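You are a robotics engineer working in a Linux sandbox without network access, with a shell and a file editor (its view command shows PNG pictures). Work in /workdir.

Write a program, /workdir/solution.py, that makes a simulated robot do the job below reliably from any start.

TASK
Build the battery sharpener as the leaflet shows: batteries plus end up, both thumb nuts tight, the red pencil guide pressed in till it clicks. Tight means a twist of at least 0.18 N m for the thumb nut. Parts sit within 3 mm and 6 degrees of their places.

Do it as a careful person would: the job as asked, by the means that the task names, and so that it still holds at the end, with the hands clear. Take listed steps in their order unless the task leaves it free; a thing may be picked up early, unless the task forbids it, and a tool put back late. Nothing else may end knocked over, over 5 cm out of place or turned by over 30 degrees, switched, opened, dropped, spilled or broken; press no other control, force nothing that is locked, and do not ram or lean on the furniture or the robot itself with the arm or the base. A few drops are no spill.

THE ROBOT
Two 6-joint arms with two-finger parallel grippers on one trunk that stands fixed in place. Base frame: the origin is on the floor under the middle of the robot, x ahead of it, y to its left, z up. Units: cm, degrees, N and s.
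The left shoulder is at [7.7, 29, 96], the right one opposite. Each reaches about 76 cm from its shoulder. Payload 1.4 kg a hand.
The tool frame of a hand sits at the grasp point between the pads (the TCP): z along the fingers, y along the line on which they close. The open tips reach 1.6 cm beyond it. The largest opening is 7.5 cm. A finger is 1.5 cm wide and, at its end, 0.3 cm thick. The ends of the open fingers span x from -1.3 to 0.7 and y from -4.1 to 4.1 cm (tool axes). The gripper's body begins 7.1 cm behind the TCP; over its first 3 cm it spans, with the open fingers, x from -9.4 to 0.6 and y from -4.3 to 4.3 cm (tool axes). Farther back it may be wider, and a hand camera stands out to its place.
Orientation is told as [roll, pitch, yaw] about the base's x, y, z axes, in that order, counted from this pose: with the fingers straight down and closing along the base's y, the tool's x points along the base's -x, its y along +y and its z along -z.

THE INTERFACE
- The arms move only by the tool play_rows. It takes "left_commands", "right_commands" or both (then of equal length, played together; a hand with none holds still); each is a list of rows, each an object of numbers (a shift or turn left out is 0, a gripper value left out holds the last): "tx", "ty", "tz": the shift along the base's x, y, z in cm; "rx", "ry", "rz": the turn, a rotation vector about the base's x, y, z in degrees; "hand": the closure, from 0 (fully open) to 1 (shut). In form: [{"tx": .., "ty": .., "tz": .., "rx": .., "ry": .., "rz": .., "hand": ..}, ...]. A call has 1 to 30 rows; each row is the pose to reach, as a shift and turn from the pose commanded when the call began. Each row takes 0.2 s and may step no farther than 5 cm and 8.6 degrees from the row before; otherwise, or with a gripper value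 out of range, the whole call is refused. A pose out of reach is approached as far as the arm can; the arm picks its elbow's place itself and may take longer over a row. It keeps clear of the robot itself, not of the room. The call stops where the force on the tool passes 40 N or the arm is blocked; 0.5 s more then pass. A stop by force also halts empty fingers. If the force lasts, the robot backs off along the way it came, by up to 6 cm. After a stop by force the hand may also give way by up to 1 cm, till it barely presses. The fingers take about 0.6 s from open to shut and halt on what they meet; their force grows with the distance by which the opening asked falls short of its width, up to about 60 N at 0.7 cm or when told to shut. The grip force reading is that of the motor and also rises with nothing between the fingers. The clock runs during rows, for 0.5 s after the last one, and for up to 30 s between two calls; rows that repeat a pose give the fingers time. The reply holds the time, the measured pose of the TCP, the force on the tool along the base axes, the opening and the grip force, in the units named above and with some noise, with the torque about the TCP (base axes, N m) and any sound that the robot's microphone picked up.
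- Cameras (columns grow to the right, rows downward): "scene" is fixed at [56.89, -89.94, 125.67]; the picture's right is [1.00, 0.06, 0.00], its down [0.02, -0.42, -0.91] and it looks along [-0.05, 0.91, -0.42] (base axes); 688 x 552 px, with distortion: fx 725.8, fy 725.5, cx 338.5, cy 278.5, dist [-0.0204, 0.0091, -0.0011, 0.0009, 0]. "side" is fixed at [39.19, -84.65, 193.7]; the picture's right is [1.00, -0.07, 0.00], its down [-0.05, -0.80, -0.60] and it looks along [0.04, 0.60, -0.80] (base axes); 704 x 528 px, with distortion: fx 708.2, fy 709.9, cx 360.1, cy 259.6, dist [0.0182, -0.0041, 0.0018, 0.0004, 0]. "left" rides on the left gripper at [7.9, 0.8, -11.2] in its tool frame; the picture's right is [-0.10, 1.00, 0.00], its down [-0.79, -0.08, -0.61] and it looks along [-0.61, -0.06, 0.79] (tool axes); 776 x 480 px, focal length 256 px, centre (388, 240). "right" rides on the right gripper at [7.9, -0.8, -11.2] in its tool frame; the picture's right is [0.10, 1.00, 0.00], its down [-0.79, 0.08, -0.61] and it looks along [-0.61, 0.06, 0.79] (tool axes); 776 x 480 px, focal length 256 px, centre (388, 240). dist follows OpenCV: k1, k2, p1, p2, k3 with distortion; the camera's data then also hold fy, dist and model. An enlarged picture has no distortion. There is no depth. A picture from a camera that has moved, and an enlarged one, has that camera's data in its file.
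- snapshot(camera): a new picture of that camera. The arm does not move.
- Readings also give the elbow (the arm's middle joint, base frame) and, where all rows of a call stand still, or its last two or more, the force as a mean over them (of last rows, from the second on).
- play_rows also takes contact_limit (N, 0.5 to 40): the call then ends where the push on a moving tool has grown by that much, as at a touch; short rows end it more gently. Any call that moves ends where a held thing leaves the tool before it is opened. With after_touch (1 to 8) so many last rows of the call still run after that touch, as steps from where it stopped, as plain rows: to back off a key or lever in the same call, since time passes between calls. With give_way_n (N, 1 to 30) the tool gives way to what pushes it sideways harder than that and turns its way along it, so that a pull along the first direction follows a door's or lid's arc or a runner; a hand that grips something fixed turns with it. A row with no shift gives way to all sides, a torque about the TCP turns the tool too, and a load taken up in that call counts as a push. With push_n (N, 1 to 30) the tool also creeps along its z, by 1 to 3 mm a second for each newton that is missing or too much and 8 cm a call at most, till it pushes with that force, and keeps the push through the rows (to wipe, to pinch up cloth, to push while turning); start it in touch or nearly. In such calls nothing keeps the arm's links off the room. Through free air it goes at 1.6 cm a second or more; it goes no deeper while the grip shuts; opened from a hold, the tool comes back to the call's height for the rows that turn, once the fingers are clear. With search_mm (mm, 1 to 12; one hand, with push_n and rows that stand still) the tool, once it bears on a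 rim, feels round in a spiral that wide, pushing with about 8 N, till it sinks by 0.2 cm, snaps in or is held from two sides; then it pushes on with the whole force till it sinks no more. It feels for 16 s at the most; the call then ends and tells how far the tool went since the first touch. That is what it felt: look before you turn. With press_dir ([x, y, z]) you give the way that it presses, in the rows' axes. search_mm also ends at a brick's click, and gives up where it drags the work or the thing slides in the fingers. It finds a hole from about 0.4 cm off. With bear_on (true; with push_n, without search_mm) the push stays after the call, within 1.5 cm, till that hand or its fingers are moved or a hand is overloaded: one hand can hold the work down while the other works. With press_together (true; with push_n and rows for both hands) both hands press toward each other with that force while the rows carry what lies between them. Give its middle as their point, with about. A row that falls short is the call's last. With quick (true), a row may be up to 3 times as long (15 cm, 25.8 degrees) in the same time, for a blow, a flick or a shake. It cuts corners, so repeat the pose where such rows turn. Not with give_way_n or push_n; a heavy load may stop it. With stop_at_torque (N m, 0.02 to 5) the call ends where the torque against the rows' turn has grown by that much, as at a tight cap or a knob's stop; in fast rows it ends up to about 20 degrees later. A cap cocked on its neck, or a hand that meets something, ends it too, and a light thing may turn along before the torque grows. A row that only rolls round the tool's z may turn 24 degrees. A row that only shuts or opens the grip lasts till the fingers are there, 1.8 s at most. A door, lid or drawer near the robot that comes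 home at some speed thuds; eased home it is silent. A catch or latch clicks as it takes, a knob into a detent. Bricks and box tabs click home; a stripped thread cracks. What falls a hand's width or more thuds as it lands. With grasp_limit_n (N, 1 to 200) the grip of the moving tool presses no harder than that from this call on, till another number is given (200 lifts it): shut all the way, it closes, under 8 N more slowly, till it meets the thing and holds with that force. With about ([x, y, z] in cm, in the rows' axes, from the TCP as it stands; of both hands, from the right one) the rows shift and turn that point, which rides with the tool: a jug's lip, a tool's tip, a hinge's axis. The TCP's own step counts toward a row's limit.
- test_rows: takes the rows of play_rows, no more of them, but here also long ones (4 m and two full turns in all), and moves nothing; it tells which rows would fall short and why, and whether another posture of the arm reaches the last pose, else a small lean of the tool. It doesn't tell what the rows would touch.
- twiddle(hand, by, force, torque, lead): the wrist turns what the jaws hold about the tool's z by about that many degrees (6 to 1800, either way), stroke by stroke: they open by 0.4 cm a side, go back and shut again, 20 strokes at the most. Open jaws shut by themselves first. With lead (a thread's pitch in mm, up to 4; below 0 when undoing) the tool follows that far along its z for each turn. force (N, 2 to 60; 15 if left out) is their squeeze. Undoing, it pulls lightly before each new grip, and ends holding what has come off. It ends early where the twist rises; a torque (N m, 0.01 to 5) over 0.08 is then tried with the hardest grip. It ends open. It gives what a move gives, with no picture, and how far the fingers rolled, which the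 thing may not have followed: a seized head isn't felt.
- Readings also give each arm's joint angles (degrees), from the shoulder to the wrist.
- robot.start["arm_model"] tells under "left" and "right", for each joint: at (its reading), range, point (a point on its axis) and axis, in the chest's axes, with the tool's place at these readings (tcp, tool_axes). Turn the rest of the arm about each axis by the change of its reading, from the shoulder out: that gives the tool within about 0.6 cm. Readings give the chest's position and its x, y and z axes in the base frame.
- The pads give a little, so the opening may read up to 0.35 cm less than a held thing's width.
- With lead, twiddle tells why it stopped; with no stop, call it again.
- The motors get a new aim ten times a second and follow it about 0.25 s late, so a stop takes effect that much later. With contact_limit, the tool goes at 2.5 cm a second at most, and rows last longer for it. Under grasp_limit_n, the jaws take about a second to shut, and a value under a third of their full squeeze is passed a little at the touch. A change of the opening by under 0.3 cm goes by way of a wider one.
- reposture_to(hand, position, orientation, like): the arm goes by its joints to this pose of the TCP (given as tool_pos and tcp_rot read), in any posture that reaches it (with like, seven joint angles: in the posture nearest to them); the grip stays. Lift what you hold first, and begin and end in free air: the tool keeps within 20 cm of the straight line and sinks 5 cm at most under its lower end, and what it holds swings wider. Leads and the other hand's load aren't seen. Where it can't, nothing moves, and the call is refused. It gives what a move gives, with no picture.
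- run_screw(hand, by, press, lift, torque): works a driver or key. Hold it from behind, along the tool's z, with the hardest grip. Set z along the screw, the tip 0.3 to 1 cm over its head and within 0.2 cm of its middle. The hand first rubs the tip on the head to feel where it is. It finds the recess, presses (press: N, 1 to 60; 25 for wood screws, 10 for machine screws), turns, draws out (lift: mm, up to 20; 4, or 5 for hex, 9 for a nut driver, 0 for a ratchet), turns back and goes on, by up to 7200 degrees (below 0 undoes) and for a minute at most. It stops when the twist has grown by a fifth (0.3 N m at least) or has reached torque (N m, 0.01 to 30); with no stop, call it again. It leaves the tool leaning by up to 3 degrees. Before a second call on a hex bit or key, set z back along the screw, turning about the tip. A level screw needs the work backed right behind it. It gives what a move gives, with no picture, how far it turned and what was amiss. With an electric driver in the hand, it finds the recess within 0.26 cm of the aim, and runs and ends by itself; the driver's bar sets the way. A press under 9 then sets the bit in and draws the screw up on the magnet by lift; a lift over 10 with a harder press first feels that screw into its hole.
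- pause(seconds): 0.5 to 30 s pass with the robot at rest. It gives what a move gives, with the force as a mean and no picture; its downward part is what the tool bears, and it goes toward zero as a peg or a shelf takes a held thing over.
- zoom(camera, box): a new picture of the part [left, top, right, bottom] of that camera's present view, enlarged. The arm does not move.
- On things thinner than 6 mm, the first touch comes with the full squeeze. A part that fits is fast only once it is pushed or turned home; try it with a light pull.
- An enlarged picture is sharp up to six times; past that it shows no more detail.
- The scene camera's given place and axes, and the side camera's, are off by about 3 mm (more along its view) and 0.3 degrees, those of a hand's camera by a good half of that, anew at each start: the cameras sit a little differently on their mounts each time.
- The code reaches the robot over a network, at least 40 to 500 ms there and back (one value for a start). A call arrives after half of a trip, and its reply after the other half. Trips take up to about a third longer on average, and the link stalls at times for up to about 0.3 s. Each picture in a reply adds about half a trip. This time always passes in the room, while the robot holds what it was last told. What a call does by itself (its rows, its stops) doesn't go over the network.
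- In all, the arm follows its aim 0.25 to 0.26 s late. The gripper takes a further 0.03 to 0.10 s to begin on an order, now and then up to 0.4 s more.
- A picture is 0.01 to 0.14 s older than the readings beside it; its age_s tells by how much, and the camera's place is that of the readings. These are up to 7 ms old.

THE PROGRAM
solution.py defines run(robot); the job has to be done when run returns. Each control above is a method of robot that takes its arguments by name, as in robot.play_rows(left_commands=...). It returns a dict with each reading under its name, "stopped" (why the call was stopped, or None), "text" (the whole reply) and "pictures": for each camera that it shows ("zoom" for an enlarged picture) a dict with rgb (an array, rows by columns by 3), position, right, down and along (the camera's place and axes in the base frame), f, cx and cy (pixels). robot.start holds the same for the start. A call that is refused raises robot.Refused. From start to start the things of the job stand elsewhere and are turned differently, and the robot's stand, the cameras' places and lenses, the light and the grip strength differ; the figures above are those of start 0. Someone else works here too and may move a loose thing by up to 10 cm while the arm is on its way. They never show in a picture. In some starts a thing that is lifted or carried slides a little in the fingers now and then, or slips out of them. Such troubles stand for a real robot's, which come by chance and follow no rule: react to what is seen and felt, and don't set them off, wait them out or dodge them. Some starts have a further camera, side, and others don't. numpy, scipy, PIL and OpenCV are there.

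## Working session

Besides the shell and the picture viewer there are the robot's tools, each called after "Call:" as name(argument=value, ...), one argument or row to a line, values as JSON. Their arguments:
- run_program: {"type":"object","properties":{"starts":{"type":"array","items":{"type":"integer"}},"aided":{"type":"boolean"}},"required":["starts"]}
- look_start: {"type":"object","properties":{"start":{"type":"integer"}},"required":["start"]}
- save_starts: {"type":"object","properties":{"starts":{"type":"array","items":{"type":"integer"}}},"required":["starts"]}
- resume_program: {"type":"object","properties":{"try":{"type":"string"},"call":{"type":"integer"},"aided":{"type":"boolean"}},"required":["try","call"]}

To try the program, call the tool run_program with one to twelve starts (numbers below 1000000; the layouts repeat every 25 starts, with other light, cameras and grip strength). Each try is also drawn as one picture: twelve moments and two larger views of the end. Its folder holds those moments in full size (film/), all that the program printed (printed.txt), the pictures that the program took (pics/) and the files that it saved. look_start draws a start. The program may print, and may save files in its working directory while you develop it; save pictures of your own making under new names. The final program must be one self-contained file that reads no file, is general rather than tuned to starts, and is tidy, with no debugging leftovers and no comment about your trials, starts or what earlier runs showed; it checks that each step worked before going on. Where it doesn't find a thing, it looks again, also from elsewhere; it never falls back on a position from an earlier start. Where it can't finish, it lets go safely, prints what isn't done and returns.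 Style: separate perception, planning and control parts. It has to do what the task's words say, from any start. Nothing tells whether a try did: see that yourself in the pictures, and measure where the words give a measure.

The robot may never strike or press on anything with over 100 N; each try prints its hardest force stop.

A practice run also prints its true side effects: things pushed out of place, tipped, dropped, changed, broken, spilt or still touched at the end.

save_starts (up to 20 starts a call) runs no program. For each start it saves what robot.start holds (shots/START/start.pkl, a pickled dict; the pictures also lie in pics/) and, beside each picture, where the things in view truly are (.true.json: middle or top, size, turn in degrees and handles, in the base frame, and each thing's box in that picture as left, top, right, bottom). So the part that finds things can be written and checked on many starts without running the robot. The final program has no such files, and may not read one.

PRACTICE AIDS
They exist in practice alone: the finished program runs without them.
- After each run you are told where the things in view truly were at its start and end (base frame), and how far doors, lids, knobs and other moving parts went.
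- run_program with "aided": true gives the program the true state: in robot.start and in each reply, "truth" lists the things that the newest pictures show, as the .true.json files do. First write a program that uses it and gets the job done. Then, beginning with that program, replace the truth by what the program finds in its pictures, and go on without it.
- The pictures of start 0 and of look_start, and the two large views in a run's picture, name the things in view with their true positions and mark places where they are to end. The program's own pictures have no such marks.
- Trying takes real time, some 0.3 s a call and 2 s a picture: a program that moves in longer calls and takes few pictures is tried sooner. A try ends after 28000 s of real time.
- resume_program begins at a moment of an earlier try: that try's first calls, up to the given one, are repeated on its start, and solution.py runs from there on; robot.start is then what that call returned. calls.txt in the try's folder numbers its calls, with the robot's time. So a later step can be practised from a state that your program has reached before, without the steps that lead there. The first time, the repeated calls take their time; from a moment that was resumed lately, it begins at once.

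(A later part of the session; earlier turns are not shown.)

```bash
cd /workdir; cat src/a_geometry.py src/b_models.py
```

```text
import functools
import itertools
from collections import namedtuple

import cv2
import numpy as np
from scipy.spatial import ConvexHull
from scipy.spatial.transform import Rotation

cv2.setNumThreads(1)

# ======================================================================================
# Geometry (cm; degrees where a name says yaw or tilt, else radians)
# ======================================================================================

UP = np.array([0.0, 0.0, 1.0])
FINGERS_DOWN = np.diag([-1.0, 1.0, -1.0])


def turn(vector):
    """Rotation matrix of a rotation vector."""
    return cv2.Rodrigues(np.array(vector, float))[0]


def turn_vector(matrix):
    return Rotation.from_matrix(matrix).as_rotvec()


def unit(vector):
    return np.asarray(vector, float) / (np.linalg.norm(vector) + 1e-12)


def wrap(degrees):
    return (degrees + 180.0) % 360.0 - 180.0


def heading(vector):
    return float(np.degrees(np.arctan2(vector[1], vector[0])))


def direction(yaw):
    return np.array([np.cos(np.radians(yaw)), np.sin(np.radians(yaw)), 0.0])


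class Pose:
    """A rigid placement: position p and axes R."""

    def __init__(self, p=(0, 0, 0), R=None):
        self.p = np.array(p, float)
        self.R = np.eye(3) if R is None else np.array(R, float)

    def __matmul__(self, other):
        return Pose(self.p + self.R @ other.p, self.R @ other.R)

    def __call__(self, points):
        return np.asarray(points) @ self.R.T + self.p

    def inverse(self):
        return Pose(-self.R.T @ self.p, self.R.T)

    def shifted(self, shift):
        return Pose(self.p + shift, self.R)

    def lifted(self, height):
        return self.shifted(UP * height)

    def moved(self, twist, pivot=None):
        """Shifted by twist[:3] and turned by twist[3:] about the pivot (else its own origin)."""
        pivot = self.p if pivot is None else pivot
        R = turn(twist[3:])
        return Pose(pivot + twist[:3] + R @ (self.p - pivot), R @ self.R)

    def twist_to(self, other):
        return np.r_[other.p - self.p, turn_vector(other.R @ self.R.T)]

    @property
    def yaw(self):
        return heading(self.R[:, 0])

    @property
    def lean(self):
        """Degrees between its z axis and the vertical."""
        return float(np.degrees(np.arccos(np.clip(self.R[2, 2], -1, 1))))


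def upright(p, yaw=0.0):
    return Pose(p, turn(UP * np.radians(yaw)))


def tool_pose(p, yaw, tilt):
    """Fingers closing level, leaning by tilt from straight down toward the heading yaw."""
    return Pose(p, turn(UP * np.radians(yaw)) @ turn([0, -np.radians(tilt), 0]) @ FINGERS_DOWN)


def yaw_and_tilt(tool):
    yaw = heading(tool.R[:, 1]) - 90.0
    return wrap(yaw), float(np.degrees(np.arctan2(tool.R[:, 2] @ direction(yaw), -tool.R[2, 2])))


def proper(axes):
    """The rotation matrix nearest to rounded axes (columns)."""
    u, _, vt = np.linalg.svd(np.array(axes, float))
    return u @ vt
from a_geometry import *
# ======================================================================================
# Models: the parts, each with its origin at the middle of its foot, and the gripper
# ======================================================================================

# Solids hide things, are kept clear of, and have a paint.
Tube = namedtuple("Tube", "bore radius z0 z1 paint x y", defaults=(0, 0))
Box = namedtuple("Box", "half_x half_y z0 z1 paint x y", defaults=(0, 0))
# Edges are what a picture shows of a shape.
Rim = namedtuple("Rim", "radius z x y", defaults=(0, 0))
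Flanks = namedtuple("Flanks", "radius z0 z1 x y", defaults=(0, 0))
Line = namedtuple("Line", "a b")
Teeth = namedtuple("Teeth", "count root tip root_share tip_share z")
Shape = namedtuple("Shape", "solids edges")


def polyline(*corners):
    return [Line(a, b) for a, b in zip(corners, corners[1:])]


def frame(half_x, half_y, z):
    return polyline(*[(a * half_x, b * half_y, z) for a, b in ((1, 1), (-1, 1), (-1, -1), (1, -1), (1, 1))])


def posts(half_x, half_y, z0, z1):
    return [Line((x, y, z0), (x, y, z1)) for x in (-half_x, half_x) for y in (-half_y, half_y)]


POST, DRIVE_PIN, IDLER_PIN = (-8.2, 0.0), (-4.4, 0.0), (-0.5, 0.0)
RODS = ((2.4, 3.6), (2.4, -3.6))
WELLS = ((6.6, 2.2), (6.6, -2.2))
PINS = ((POST, 4.4), (DRIVE_PIN, 3.3), (IDLER_PIN, 3.2), (RODS[0], 12.1), (RODS[1], 12.1))
DECK_X, MOTOR_X = -2.6, 1.5
COLLAR_X = MOTOR_X - DECK_X

SHAPES = {
    "base": Shape(
        [Box(9.5, 5, 0.3, 1.42, "blue"), Box(9.35, 4.85, 1.42, 1.6, "blue"), Box(9.3, 4.8, 0, 0.3, "black"),
         *[Tube(0, 0.3, 1.6, top, "steel", *xy) for xy, top in PINS],
         *[Tube(1.34, 1.66, 1.6, 3.58, "black", *xy) for xy in WELLS]],
        [*frame(9.45, 4.93, 1.46), *frame(9.5, 5, 0.4),
         *[Flanks(0.295, 1.8, top - (1.3 if top > 10 else 0.3), *xy) for xy, top in PINS],
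         *[Rim(0.295, 10.87, *xy) for xy in RODS],
         *[edge for xy in WELLS for edge in (Rim(1.66, 1.63, *xy), Rim(1.63, 3.55, *xy), Rim(1.34, 3.45, *xy),
                                             Flanks(1.66, 1.65, 3.5, *xy))]]),
    "drive gear": Shape(
        [Tube(0, 2.4, 0, 0.68, "white"), Tube(0, 0.8, 0.68, 2.75, "white"), Tube(0, 0.49, 2.75, 3.5, "white")],
        [Teeth(50, 2.385, 2.6, 0.63, 0.33, 0.68), Rim(0.8, 0.68), Rim(0.8, 1.93), Rim(0.78, 2.74), Flanks(0.8, 0.7, 2.7),
         Flanks(0.49, 2.78, 3.3), Rim(0.49, 2.76)]),
    "idler gear": Shape(
        [Tube(0.33, 1.3, 0, 0.67, "orange"), Tube(0.33, 0.65, 0.67, 1.68, "orange")],
        [Teeth(28, 1.285, 1.5, 0.63, 0.33, 0.67), Rim(0.65, 0.67), Rim(0.63, 1.66), Rim(0.33, 1.68), Flanks(0.65, 0.7, 1.6)]),
    "spacer": Shape(
        [Tube(0.33, 0.7, 0, 2, "black")],
        [Rim(0.7, 0.04), Rim(0.7, 1.95), Rim(0.66, 2), Rim(0.42, 2), Rim(0.335, 1.91), Flanks(0.7, 0.05, 1.95)]),
    "gear deck": Shape(
        [Box(6.4, 4.4, 0, 0.35, "grey"), Tube(1.43, 1.74, 0.35, 1.83, "grey", COLLAR_X)],
        [*frame(6.4, 4.4, 0.35), *frame(6.4, 4.4, 0), Rim(0.85, 0.35, DRIVE_PIN[0] - DECK_X),
         *[Rim(0.35, 0.35, x - DECK_X, y) for x, y in (POST, *RODS)],
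         Rim(1.74, 0.35, COLLAR_X), Rim(1.72, 1.8, COLLAR_X), Rim(1.43, 1.71, COLLAR_X), Flanks(1.74, 0.35, 1.75, COLLAR_X)]),
    "motor": Shape(
        [Tube(0, 0.6, 0, 2.2, "brass"), Tube(0, 1.4, 2.2, 5.65, "steel"), Tube(0, 1.4, 5.65, 6.15, "black"),
         Tube(0, 0.4, 6.15, 6.4, "brass")],
        [Flanks(1.4, 2.35, 6.1), Rim(1.4, 2.27), Rim(1.4, 5.64), Rim(1.37, 6.15), Rim(0.4, 6.4)]),
    "motor block": Shape(
        [Box(2.75, 2.75, 0, 2.8, "wood")],
        [*frame(2.75, 2.75, 2.8), *frame(2.75, 2.75, 0), *posts(2.75, 2.75, 0.1, 2.7)]),
    "cutter head": Shape(
        [Tube(0, 1.3, 0, 1.08, "steel"), Tube(0, 1.1, 1.08, 4.4, "shaded"), Tube(0, 1.3, 4.4, 5.24, "steel"),
         Tube(0.42, 0.8, 5.24, 6, "steel")],
        [Rim(1.3, 0.03), Rim(1.28, 1.06), Flanks(1.3, 0.05, 1.0), Rim(1.3, 4.43), Rim(1.28, 5.22), Flanks(1.3, 4.45, 5.2),
         Rim(0.8, 5.24), Rim(0.78, 5.98), Rim(0.56, 6), Rim(0.415, 5.85), Flanks(0.8, 5.3, 5.95)]),
    "shavings cup": Shape(
        [Tube(2.48, 2.8, 0, 5.38, "smoke"), Tube(1.35, 2.8, 0, 0.3, "smoke")],
        [Rim(2.8, 0.03), Rim(2.78, 5.36), Rim(2.48, 5.36), Flanks(2.8, 0.05, 5.3)]),
    "ring gear": Shape(
        [Tube(1.45, 2.42, 0, 0.65, "black"), Tube(1.45, 2.8, 0.65, 1.4, "black")],
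        [Rim(2.8, 0.67), Rim(2.78, 1.38), Flanks(2.8, 0.7, 1.35)]),
    "battery": Shape(
        [Tube(0, 1.31, 0, 3.33, "green"), Tube(0, 1.31, 3.33, 4.7, "label"), Tube(0, 1.22, 4.7, 4.84, "steel"),
         Tube(0, 0.345, 4.84, 5, "steel")],
        [Rim(1.31, 0.2), Rim(1.31, 3.33), Rim(1.31, 4.67), Rim(1.215, 4.84), Rim(0.345, 5), Rim(0.345, 4.84),
         Flanks(1.31, 0.2, 4.6)]),
    "hood": Shape(
        [Box(9.5, 4.9, 0, 9.04, "blue"), Box(9.5, 5, 9.04, 9.3, "white"), Tube(0.98, 1.78, 9.3, 10.9, "blue", DRIVE_PIN[0])],
        [*frame(9.5, 5, 9.3), *frame(9.5, 5, 9.04), *frame(9.5, 4.9, 0), *posts(9.47, 4.87, 0.2, 8.9),
         *[Rim(0.365, 9.3, *xy) for xy in RODS], Rim(1.78, 9.3, DRIVE_PIN[0]), Rim(1.76, 10.88, DRIVE_PIN[0]),
         Rim(0.975, 10.81, DRIVE_PIN[0]), Flanks(1.78, 9.3, 10.8, DRIVE_PIN[0])]),
    "thumb nut": Shape(
        [Tube(0.33, 0.9, 0, 0.38, "brass"), Tube(0.33, 1.24, 0.38, 1.48, "brass")],
        [Teeth(30, 1.23, 1.3, 0.65, 0.35, 1.48), Teeth(30, 1.23, 1.3, 0.65, 0.35, 0.38), Rim(0.336, 1.48),
         Flanks(1.3, 0.42, 1.44)]),
    "pencil guide": Shape(
        [Tube(0, 0.95, 0, 0.94, "red"), Tube(0.45, 1.4, 0.94, 1.9, "red")],
        [Rim(0.95, 0.05), Flanks(0.95, 0.1, 0.9), Rim(1.4, 0.96), Rim(1.38, 1.88), Rim(0.8, 1.9), Flanks(1.4, 1.0, 1.85)]),
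    "leaflet": Shape([Box(21, 14.85, -0.4, 0, "paper", 0, 14.85)], [Line((-21, 0, 0), (21, 0, 0)), Line((21, 0, 0), (21, 29.7, 0)),
                                                                   Line((21, 29.7, 0), (-21, 29.7, 0)), Line((-21, 29.7, 0), (-21, 0, 0))]),
    "fingertip": Shape(
        [Box(0.4, 0.05, 0, 1.2, "black", 0, 0.15)],
        polyline((-1.95, 0.01, -0.06), (-0.48, 0.01, 1.57), (0.56, 0.01, 1.59), (0.64, 0.27, 1.61), (0.64, 0.76, -1.19),
                 (0.68, 1.58, -3.2))),
    "robot's beam": Shape([Box(13.5, 44, 78.5, 85.2, "black", 3.3), *[Tube(0, 5, 85.2, 100, "black", 6, y) for y in (30, -30)]], []),
}
LEAFLET_SLANT = Pose(UP * 0.3, turn([np.radians(60), 0, 0]))

# Where a part is gripped: radius, the band of heights that the fingers may touch, squeeze (N), axes to choose from.
Grip = namedtuple("Grip", "radius floor top force axes", defaults=(((0, 0),),))
GRIPS = {
    "base": Grip(0.3, 9.4, 12.0, 60, RODS),
    "idler gear": Grip(0.65, 0.95, 1.65, 30),
    "drive gear": Grip(0.8, 1.0, 2.7, 30),
    "spacer": Grip(0.7, 0.55, 1.95, 30),
    "gear deck": Grip(1.74, 0.6, 1.8, 60, ((COLLAR_X, 0),)),
    "cutter head": Grip(1.3, 3.7, 5.2, 30),
    "motor": Grip(1.4, 4.3, 6.1, 30),
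    "shavings cup": Grip(2.8, 3.4, 5.3, 25),
    "ring gear": Grip(2.8, 0.6, 1.38, 30),
    "battery": Grip(1.31, 2.8, 4.7, 30),
    "hood": Grip(1.78, 9.55, 10.85, 60, ((DRIVE_PIN[0], 0),)),
    "thumb nut": Grip(1.3, 0.5, 1.45, 30),
    "pencil guide": Grip(1.4, 1.05, 1.85, 40),
}
WEIGHTS = {"base": 8.0, "hood": 3.0}  # N; the other parts are light
# The heights over their seats at which these parts may be let go.
DROPS = {"spacer": np.arange(0, 3.6, 0.5), "gear deck": (0, 0.5, 1.0), "thumb nut": (0.55,), "pencil guide": (0.45,)}
TURNED_PARTS = {"base", "gear deck", "hood", "motor block", "leaflet"}  # the others are round

# The leaflet's steps. A seat is the part's foot on the base; gates are the heights above it at
# which the part meets a pin or a bore on its way down; the mate is the part that leads it there.
Step = namedtuple("Step", "kind seat gates mate")
STEPS = [
    Step("idler gear", (*IDLER_PIN, 1.6), (1.6,), "base"),
    Step("drive gear", (*DRIVE_PIN, 1.6), (1.7,), "base"),
    Step("spacer", (*POST, 1.6), (2.8,), "base"),
    *[Step("spacer", (*rod, 1.6), (10.5,), "base") for rod in RODS],
    Step("gear deck", (DECK_X, 0, 3.6), (8.5, 7.3, 1.5), "base"),
    Step("cutter head", (*DRIVE_PIN, 4.35), (0.75,), "drive gear"),
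    Step("motor", (MOTOR_X, 0, 1.7), (3.7, 1.5), "gear deck"),
    Step("shavings cup", (*DRIVE_PIN, 3.95), (6.4, 1.5), "cutter head"),
    Step("ring gear", (*DRIVE_PIN, 8.68), (1.7, 0.9), "shavings cup"),
    *[Step("battery", (*well, 1.6), (2.0,), "base") for well in WELLS],
    Step("hood", (0, 0, 1.6), (10.5, 2.4, 1.5), "base"),
    *[Step("thumb nut", (*rod, 10.9), (1.2,), "hood") for rod in RODS],
    Step("pencil guide", (*DRIVE_PIN, 11.56), (0.94,), "hood"),
]
STEP_OF = {step.kind: step for step in STEPS}


class Body:
    """A shape at a pose."""

    def __init__(self, kind, pose):
        self.kind, self.pose, self.shape = kind, pose, SHAPES[kind]

    def at(self, pose):
        return Body(self.kind, pose)

    @property
    def corners(self):
        """Corners of the boxes round its solids."""
        return self.pose(np.vstack([bounds(solid) for solid in self.shape.solids]))

    @property
    def height(self):
        return max(solid.z1 for solid in self.shape.solids)


def half_sizes(solid):
    return solid[:2] if isinstance(solid, Box) else (solid.radius, solid.radius)


def bounds(solid):
    a, b = half_sizes(solid)
    return np.array(list(itertools.product((solid.x - a, solid.x + a), (solid.y - b, solid.y + b), (solid.z0, solid.z1))))


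@functools.lru_cache(None)
def ball_round(kind):
    corners = Body(kind, Pose()).corners
    middle = (corners.min(0) + corners.max(0)) / 2
    return middle, np.linalg.norm(corners - middle, axis=1).max()


class Convex:
    """A convex piece: its corners, and its faces as rows (normal, offset), positive outside."""

    def __init__(self, corners, faces=None):
        self.corners = np.array(corners, float)
        self.faces = np.unique(ConvexHull(self.corners).equations.round(5), axis=0) if faces is None else faces

    def at(self, pose, grown=0.0):
        normals = self.faces[:, :3] @ pose.R.T
        return Convex(pose(self.corners), np.c_[normals, self.faces[:, 3] - normals @ pose.p - grown])


def block(xs, ys, zs):
    return Convex(list(itertools.product(xs, ys, zs)))


def prism(radius, zs, x=0.0, y=0.0):
    return Convex([1.04 * radius * direction(a) + (x, y, z) for a in range(15, 360, 30) for z in zs])


def finger(sign, sections):
    """A piece of a finger of the shut gripper, from its sections (z, least x, greatest x, thickness)."""
    return Convex([(x, sign * y, z) for z, back, front, thick in sections for x in (back, front) for y in (0, thick)])


FINGER_SECTIONS = ((1.62, -0.55, 0.63, 0.3), (0.3, -1.75, 0.68, 0.53), (-1.2, -3.3, 0.7, 0.8), (-3.2, -6.0, 0.8, 1.7),
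                   (-4.8, -10.0, 1.1, 2.6), (-7.1, -10.0, 1.2, 2.6))
FINGERS = [(sign, finger(sign, FINGER_SECTIONS[a:b])) for sign in (1, -1) for a, b in ((0, 3), (2, 4), (3, 6))]
PALM = [block((-9.4, 0.8), (-4.3, 4.3), (-10.1, -6.4)), prism(3.2, (-23, -10), x=-4.4),
        block((-1.5, 7.5), (-1.0, 1.0), (-14.2, -12.2)), block((7.0, 10.3), (-2.2, 2.2), (-14.2, -10.8))]
PAD = np.array([(x, 0, z) for z in np.linspace(-0.3, 1.6, 14) for x in np.linspace(max(-1.5, 0.9 * z - 1.92), 0.6, 9)])
MOST_OPEN = 7.5


def finger_pieces(opening):
    return [piece.at(Pose((0, sign * opening / 2, 0))) for sign, piece in FINGERS]


def hull_of(solid):
    return Convex(bounds(solid)) if isinstance(solid, Box) else prism(solid.radius, (solid.z0, solid.z1), solid.x, solid.y)
```

```bash
cd /workdir; cat src/c_vision.py src/e_chain.py
```

```text
from b_models import *
# ======================================================================================
# Perception, part 1: laying the edges of a model on those of a picture
# ======================================================================================


def camera_pose(picture):
    return Pose(picture["position"], proper(np.transpose([picture["right"], picture["down"], picture["along"]])))


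class View:
    """A picture with its pinhole camera; screens are convex things that may hide the scene."""

    def __init__(self, rgb, focal, centre, pose, screens=()):
        self.rgb, self.focal, self.centre, self.pose, self.screens = rgb, focal, np.array(centre), pose, screens
        self.size = np.array(rgb.shape[1::-1])
        self.cache = {}

    @classmethod
    def of(cls, picture, pose=None, screens=()):
        rgb, focal, centre = np.ascontiguousarray(picture["rgb"]), picture["f"], (picture["cx"], picture["cy"])
        if picture.get("dist") is not None:
            lens = np.array([[focal, 0, centre[0]], [0, picture["fy"], centre[1]], [0, 0, 1]])
            plain = np.array([[focal, 0, centre[0]], [0, focal, centre[1]], [0, 0, 1]])
            rgb = cv2.undistort(rgb, lens, np.array(picture["dist"], float), None, plain)
        return cls(rgb, focal, centre, pose or camera_pose(picture), screens)

    def project(self, points):
        """Pixel coordinates and depths."""
        local = (np.asarray(points) - self.pose.p) @ self.pose.R
        return self.focal * local[..., :2] / np.maximum(local[..., 2:], 1e-3) + self.centre - 0.5, local[..., 2]

    def shows(self, pixels, depths, border=3):
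        return (depths > 2) & (pixels > border).all(-1) & (pixels < self.size - 1 - border).all(-1)

    def scale_at(self, point):
        """Pixels to a cm."""
        return self.focal / max(2.0, (point - self.pose.p) @ self.pose.R[:, 2])

    def slopes(self, blur):
        """Colour gradients along x and y, relative to the local brightness."""
        if blur not in self.cache:
            soft = cv2.GaussianBlur(self.rgb.astype(np.float32), (0, 0), blur)
            grey = cv2.transform(soft, np.full((1, 3), 1 / 3))
            level = (cv2.GaussianBlur(grey, (0, 0), 3 * blur) + 20) / float(1.25 * np.hypot(blur, 0.8))
            tone = cv2.transform(soft, 1.5 * np.eye(3) - 0.5 / 3)
            step = np.array([[-1, 0, 1]], np.float32)
            self.cache[blur] = np.dstack([cv2.filter2D(tone, -1, k) for k in (step, step.T)]) / level[..., None]
        return self.cache[blur]


def pick_pixels(image, pixels):
    """Bilinear samples of an image at a 2-d array of pixel coordinates."""
    pixels = np.ascontiguousarray(pixels, np.float32)
    return cv2.remap(image, pixels, None, cv2.INTER_LINEAR, borderMode=cv2.BORDER_REPLICATE)


def line_points(a, b, step):
    a, b = np.array(a, float), np.array(b, float)
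    count = int(np.clip(np.linalg.norm(b - a) / step, 2, 40))
    return a + np.outer((np.arange(count) + 0.7) / (count + 0.4), b - a), np.tile(unit(b - a), (count, 1))


def ring_points(radius, angles, z):
    return np.c_[radius * np.cos(angles), radius * np.sin(angles), np.full(len(angles), z)]


def edge_points(edge, eye, step):
    """Points and tangents along a model edge, as seen from eye."""
    if isinstance(edge, Line):
        return line_points(edge.a, edge.b, step)
    if isinstance(edge, Rim):
        count = int(np.clip(2 * np.pi * edge.radius / step, 10, 72))
        angles = (np.arange(count) + 0.5) * 2 * np.pi / count
        return ring_points(edge.radius, angles, edge.z) + (edge.x, edge.y, 0), ring_points(1, angles + np.pi / 2, 0)
    if isinstance(edge, Flanks):
        toward = eye[:2] - (edge.x, edge.y)
        aside = np.arccos(min(1.0, edge.radius / np.linalg.norm(toward)))
        left, right = ring_points(edge.radius, np.arctan2(toward[1], toward[0]) + np.array([aside, -aside]), 0)
        low, high = np.array([edge.x, edge.y, edge.z0]), np.array([edge.x, edge.y, edge.z1])
        pair = line_points(left + low, left + high, step), line_points(right + high, right + low, step)
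        return tuple(np.vstack(part) for part in zip(*pair))
    pitch = 2 * np.pi / edge.count
    angles = np.arange(edge.count) * pitch
    corners = [ring_points(radius, angles + share * pitch / 2, edge.z) for radius, share in (
        (edge.root, -edge.root_share), (edge.tip, -edge.tip_share), (edge.tip, edge.tip_share), (edge.root, edge.root_share))]
    starts, ends = np.vstack(corners[:3]), np.vstack(corners[1:])
    return (starts + ends) / 2, (ends - starts) / np.linalg.norm(ends - starts, axis=1, keepdims=True)


def slab_span(origin, rays, low, high):
    rays = np.where(np.abs(rays) < 1e-9, 1e-9, rays)
    a, b = (low - origin) / rays, (high - origin) / rays
    return np.minimum(a, b), np.maximum(a, b)


def disc_span(origin, rays, radius):
    a, b = (rays * rays).sum(1) + 1e-12, rays @ origin
    square = b * b - a * (origin @ origin - radius * radius)
    root = np.sqrt(np.maximum(square, 0))
    return np.where(square > 0, (-b - root) / a, np.inf), np.where(square > 0, (-b + root) / a, -np.inf)


def first_hit(solid, origin, rays, shrink=0.0):
    """Multiple of each ray at which it enters the solid; infinite where it misses."""
    near, far = slab_span(origin[2], rays[:, 2], solid.z0 + shrink, solid.z1 - shrink)
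    flat = origin[:2] - (solid.x, solid.y)
    if isinstance(solid, Box):
        spans = [slab_span(flat[k], rays[:, k], shrink - half, half - shrink) for k, half in enumerate(solid[:2])]
    else:
        spans = [disc_span(flat, rays[:, :2], solid.radius - shrink)]
    for a, b in spans:
        near, far = np.maximum(near, a), np.minimum(far, b)
    if isinstance(solid, Tube) and solid.bore:
        a, b = disc_span(flat, rays[:, :2], solid.bore + shrink)
        near = np.where((near >= a) & (near <= b), b, near)
    return np.where((near < far) & (near > 0), near, np.inf)


def hidden_from(eye, points, bodies, screens=(), shrink=0.06):
    """Which points are hidden by the bodies or the screens."""
    rays = points - eye
    lengths = (rays * rays).sum(1)
    hidden = np.zeros(len(points), bool)
    for body in bodies:
        middle, radius = ball_round(body.kind)
        toward = body.pose(middle) - eye
        nearest = np.clip(rays @ toward / lengths, 0, 1)
        close = np.flatnonzero(nearest * (nearest * lengths - 2 * rays @ toward) + toward @ toward < radius ** 2)
        if len(close):
            origin, local = (eye - body.pose.p) @ body.pose.R, rays[close] @ body.pose.R
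            for solid in body.shape.solids:
                hidden[close] |= first_hit(solid, origin, local, shrink) < 1
    for planes in screens:
        along, room = rays @ planes[:, :3].T, -(planes[:, :3] @ eye + planes[:, 3])
        steps = room / np.where(np.abs(along) < 1e-9, 1e-9, along)
        near, far = np.where(along < 0, steps, 0).max(1), np.where(along >= 0, steps, 1).min(1)
        hidden |= near < np.minimum(far, 1)
    return hidden


Outline = namedtuple("Outline", "points pixels normals pulls labels scales")


def outline(view, bodies, others, pivot, spacing=5.0):
    """Visible edge points of the bodies; pulls are the pixels that a twist moves each across its edge."""
    points, tangents, labels = [], [], []
    for body in bodies:
        eye, step = body.pose.inverse()(view.pose.p), spacing / view.scale_at(body.pose.p)
        for edge in body.shape.edges:
            local, along = edge_points(edge, eye, step)
            labels.append(np.full(len(local), len(labels)))
            points.append(body.pose(local))
            tangents.append(along @ body.pose.R.T)
    points, tangents, labels = np.vstack(points), np.vstack(tangents), np.concatenate(labels)
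    pixels, depths = view.project(points)
    keep = np.flatnonzero(view.shows(pixels, depths))
    keep = keep[~hidden_from(view.pose.p, points[keep], [*bodies, *others], view.screens)]
    points, pixels, depths = points[keep], pixels[keep], depths[keep]
    along = view.project(points + 0.01 * tangents[keep])[0] - pixels
    normals = np.c_[-along[:, 1], along[:, 0]] / (np.linalg.norm(along, axis=1, keepdims=True) + 1e-12)
    pull = np.c_[normals * view.focal, -(normals * (pixels - view.centre)).sum(1)] / depths[:, None] @ view.pose.R.T
    return Outline(points, pixels, normals, np.c_[pull, np.cross(points - pivot, pull)], labels[keep], view.focal / depths)


def edge_strength(view, pixels, normals, blur):
    """Colour step across and along the edges at a 2-d array of pixels, one row for each normal."""
    slopes = view.slopes(blur)
    x, y = pick_pixels(slopes[..., :3], pixels), pick_pixels(slopes[..., 3:], pixels)
    nx, ny = normals.astype(np.float32).T[:, :, None, None]
    return np.linalg.norm(x * nx + y * ny, axis=2), np.linalg.norm(x * ny - y * nx, axis=2)


def edge_peaks(view, line, reach):
    """Offsets and weights of the picture's edges along each normal of an outline."""
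    steps = np.arange(-reach - 1, reach + 2)
    across, along = edge_strength(view, line.pixels[:, None] + line.normals[:, None] * steps[:, None], line.normals,
                                  1.0 if reach < 11 else 2.0)
    before, peak, after = across[:, :-2], across[:, 1:-1], across[:, 2:]
    offsets = steps[1:-1] + np.clip(0.5 * (before - after) / np.minimum(before - 2 * peak + after, -1e-6), -0.5, 0.5)
    real = (peak > before) & (peak >= after) & (along[:, 1:-1] < 0.6 * peak)
    return offsets, np.where(real, peak ** 2 / (peak ** 2 + 0.12 ** 2), 0)


def information_of(spread, axes):
    """The 6 x 6 information of six expected errors along and about these axes."""
    axes = np.kron(np.eye(2), axes)
    return axes @ np.diag(np.array(spread, float) ** -2) @ axes.T


Fit = namedtuple("Fit", "move information quality count")


def fit_edges(views, bodies, others, spread, reaches=(8, 4, 3), start=None):
    """The rigid move of the bodies that lays their edges on the pictures'.

    spread holds the six expected errors along and about the first body's axes, or their 6 x 6
    information in the room's axes. Each model edge may be a little off by itself.
    """
    pivot = bodies[0].pose.p
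    prior = information_of(spread, bodies[0].pose.R) if np.ndim(spread) == 1 else spread
    twist = np.zeros(6) if start is None else np.array(start, float)
    for reach in reaches:
        moved = [body.at(body.pose.moved(twist, pivot)) for body in bodies]
        seen = [(view, outline(view, moved, others, pivot + twist[:3])) for view in views]
        seen = [(view, line) for view, line in seen if len(line.points) > 3]
        if not seen:
            return Fit(Pose(), np.zeros((6, 6)), 0.0, 0)
        offsets, strengths = map(np.vstack, zip(*[edge_peaks(view, line, reach + 1) for view, line in seen]))
        pulls = np.vstack([line.pulls for _, line in seen])
        labels = np.concatenate([line.labels + 1000 * i for i, (_, line) in enumerate(seen)])
        members = (labels[:, None] == np.unique(labels)).astype(float)
        slack = np.hypot(0.25, 0.004 * np.concatenate([line.scales for _, line in seen]))
        design = np.c_[pulls, members * slack[:, None]]
        step = np.zeros(design.shape[1])
        for width in np.geomspace(0.6 * reach, max(0.8, 0.2 * reach), 6):
            votes = (strengths * np.exp(-0.5 * ((offsets - (design @ step)[:, None]) / width) ** 2)) ** 2
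            total = votes.sum(1)
            targets, found = (votes * offsets).sum(1) / (total + 1e-12), total / (total + 0.1)
            weighted = design.T * found / width ** 2
            normal = weighted @ design + np.diag(np.r_[np.zeros(6), np.ones(len(step) - 6)])
            normal[:6, :6] += prior
            step = np.linalg.solve(normal, weighted @ targets - np.r_[prior @ twist, np.zeros(len(step) - 6)])
        twist = twist + step[:6]
    information = np.linalg.inv(np.linalg.inv(normal)[:6, :6]) - prior
    return Fit(Pose().moved(twist, pivot), information, float(found.mean()), len(found))


def best_shift(view, bodies, others, radius):
    """The twist across the line of sight, within radius cm, that best lays the bodies on edges."""
    pivot = bodies[0].pose.p
    line = outline(view, bodies, others, pivot, spacing=8.0)
    if len(line.points) < 4:
        return np.zeros(6)
    scale = view.scale_at(pivot)
    stride = max(1.0, radius * scale / 20)
    steps = np.arange(-20, 21) * stride
    shifts = np.array([s for s in itertools.product(steps, steps) if np.hypot(*s) <= radius * scale + 1])
    across, along = edge_strength(view, line.pixels[:, None] + shifts * (line.scales / scale)[:, None, None],
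                                  line.normals, 1.0 if stride < 1.8 else 2.0)
    strength = np.maximum(across - along, 0)
    scores = (strength / (strength + 0.2)).mean(0) * (1 - 0.15 * (shifts ** 2).sum(1) / (radius * scale + 1) ** 2)
    return np.r_[view.pose.R[:, :2] @ shifts[scores.argmax()] / scale, 0, 0, 0]


Sighting = namedtuple("Sighting", "pose quality count information")


def sight(views, bodies, others, spread, radius=0.0):
    """Where the first of these bodies, which move as one, is seen; it is sought within radius cm."""
    first = bodies[0]
    teeth = [edge.count for edge in first.shape.edges if isinstance(edge, Teeth)]
    starts = [(np.zeros(6), (6, 4, 3))]
    if radius:
        starts.append((best_shift(views[0], bodies, others, radius), (14, 8, 4, 3)))
    fit = max((fit_edges(views, bodies, others, spread, reaches, start) for start, reaches in starts), key=lambda f: f.quality)
    pose = fit.move @ first.pose
    if teeth:
        phases = [pose @ upright((0, 0, 0), share * 360 / teeth[0]) for share in (0, 0.25, -0.25, 0.5)]
        fit, pose = max(((fit_edges(views, [first.at(phase)], others, spread, (5, 3)), phase) for phase in phases),
                        key=lambda pair: pair[0].quality)
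        pose = fit.move @ pose
    return Sighting(pose, fit.quality, fit.count, fit.information)


def fit_mount(view, opening):
    """The camera's pose on the gripper, from a view of the open fingers that is posed in the tool's frame."""
    fingers = [Body("fingertip", Pose((0, sign * opening / 2, 0), np.diag([1, sign, 1]))) for sign in (1, -1)]
    prior = information_of((0.2, 0.2, 0.4, 0.003, 0.003, 0.003), view.pose.R)
    starts = [np.r_[view.pose.R @ shift, 0, 0, 0] for shift in itertools.product((-0.2, 0.2), (-0.15, 0.15), (-0.3, 0.3))]
    fit = max((fit_edges([view], fingers, [], prior, (14, 8, 4, 3), start) for start in starts), key=lambda f: f.quality)
    return fit.move.inverse() @ view.pose, fit.quality
from c_vision import *
# ======================================================================================
# Arm model: kinematics, and the error between the readings and the true hand
# ======================================================================================


class Chain:
    """One arm. Joints: swing, shoulder, elbow (0 is straight), wrist pitch, wrist bend, roll."""

    # Spread of the error terms: joint zeros, sag under weight, arm's foot, tool's seat.
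    ERROR_SPREAD = np.r_[np.radians([2, 3, 4, 4, 3, 3]), np.radians([0.3, 0.5, 0.7, 0.5]),
                         [0.5] * 3, np.radians([0.6] * 3), [0.4] * 3, np.radians([0.5, 0.5, 1.5])]

    def __init__(self, start, side):
        model = start["arm_model"][side]
        real = [i for i, axis in enumerate(model["axis"]) if any(axis)]
        chest = Pose(start["chest position"], proper(np.transpose(start["chest axes"])))
        points = chest(np.array(model["point"])[real])
        axes = np.array(model["axis"])[real] @ chest.R.T
        tool = chest @ Pose(model["tcp"], proper(np.transpose(model["tool_axes"])))
        wrist = points[4] + axes[4] * ((points[3] - points[4]) @ axes[4])
        self.foot = np.r_[points[0, :2], points[1, 2]]
        self.links = np.linalg.norm(np.diff([self.foot, *points[1:4], wrist], axis=0), axis=1)
        self.tip = tool.R.T @ (tool.p - wrist)
        self.errors = np.zeros(len(self.ERROR_SPREAD))
        joints = self.solve(tool)[0]
        signs = np.sign((self.forward(joints)[2] * axes).sum(1))
        travel = np.array(model["range"])[real] - np.array(model["at"])[real, None]
        self.limits = np.sort(joints[:, None] + signs[:, None] * np.radians(travel), axis=1)
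        self.limits[2, 0] = 0.0

    def forward(self, joints):
        """Tool pose, with a point on each joint's axis and the axes."""
        swing, bend, roll = joints[0], joints[4], joints[5]
        out = np.array([np.cos(swing), np.sin(swing), 0.0])
        across = np.array([-out[1], out[0], 0.0])
        pitches = np.r_[np.pi / 2, np.cumsum(joints[1:4])]
        steps = self.links[:, None] * (np.outer(np.sin(pitches), out) + np.outer(np.cos(pitches), UP))
        points = self.foot + np.cumsum(steps, axis=0)
        bent = turn(UP * swing) @ turn([0, pitches[3], 0]) @ turn([bend, 0, 0])
        R = bent @ turn(UP * roll)
        return (Pose(points[3] + R @ self.tip, R), np.vstack([self.foot, points, points[3]]),
                np.array([UP, across, across, across, bent[:, 0], bent[:, 2]]))

    def solve(self, tool):
        """Joints for a tool pose, and by how much the pose lies beyond the stretched arm."""
        offset, upper, fore, wrist = self.links
        x, y, z = tool.p - tool.R @ self.tip - self.foot
        swing = np.arctan2(y, x)
        M = turn(-UP * swing) @ tool.R
        pitch = np.arctan2(M[0, 2], M[2, 2]) % (2 * np.pi)
        out, up = np.hypot(x, y) - offset - wrist * np.sin(pitch), z - wrist * np.cos(pitch)
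        span = np.hypot(out, up)
        elbow = np.arccos(np.clip((span ** 2 - upper ** 2 - fore ** 2) / (2 * upper * fore), -1, 1))
        shoulder = np.arctan2(out, up) - np.arctan2(fore * np.sin(elbow), upper + fore * np.cos(elbow))
        joints = [swing, shoulder, elbow, pitch - shoulder - elbow,
                  np.arcsin(np.clip(-M[1, 2], -1, 1)), np.arctan2(M[1, 0], M[1, 1])]
        return np.array(joints), span - upper - fore

    def joint_error(self, joints, errors):
        levers = np.sin(np.cumsum(joints[1:4]))
        loads = np.cumsum((levers * [7.0, 4.5, 1.0])[::-1])[::-1]
        sag = np.r_[0, errors[6:10] * np.r_[loads - [7.0, 4.0, 0.0], np.sin(joints[4])], 0]
        return errors[:6] + sag

    def mounts(self, errors):
        return Pose().moved(errors[10:16], self.foot), Pose().moved(errors[16:22])

    def true_pose(self, read, errors=None):
        """Where the tool truly is when it reads so."""
        errors = self.errors if errors is None else errors
        joints = self.solve(read)[0]
        foot, seat = self.mounts(errors)
        rest = self.forward(joints)[0].inverse() @ read
        return foot @ self.forward(joints + self.joint_error(joints, errors))[0] @ rest @ seat

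    def joints_for(self, tool):
        """Joint readings that put the tool truly there, and their margin to the limits (degrees)."""
        foot, seat = self.mounts(self.errors)
        true, beyond = self.solve(foot.inverse() @ tool @ seat.inverse())
        joints = true - self.joint_error(true - self.joint_error(true, self.errors), self.errors)
        margins = np.degrees(np.minimum(joints - self.limits[:, 0], self.limits[:, 1] - joints))
        margins[2] = 0.5 * min(margins[2], np.degrees(true[2]))
        return joints, (margins.min() if beyond < 0 else min(margins.min(), -beyond))

    def reading_for(self, tool):
        return self.forward(self.joints_for(tool)[0])[0]
```

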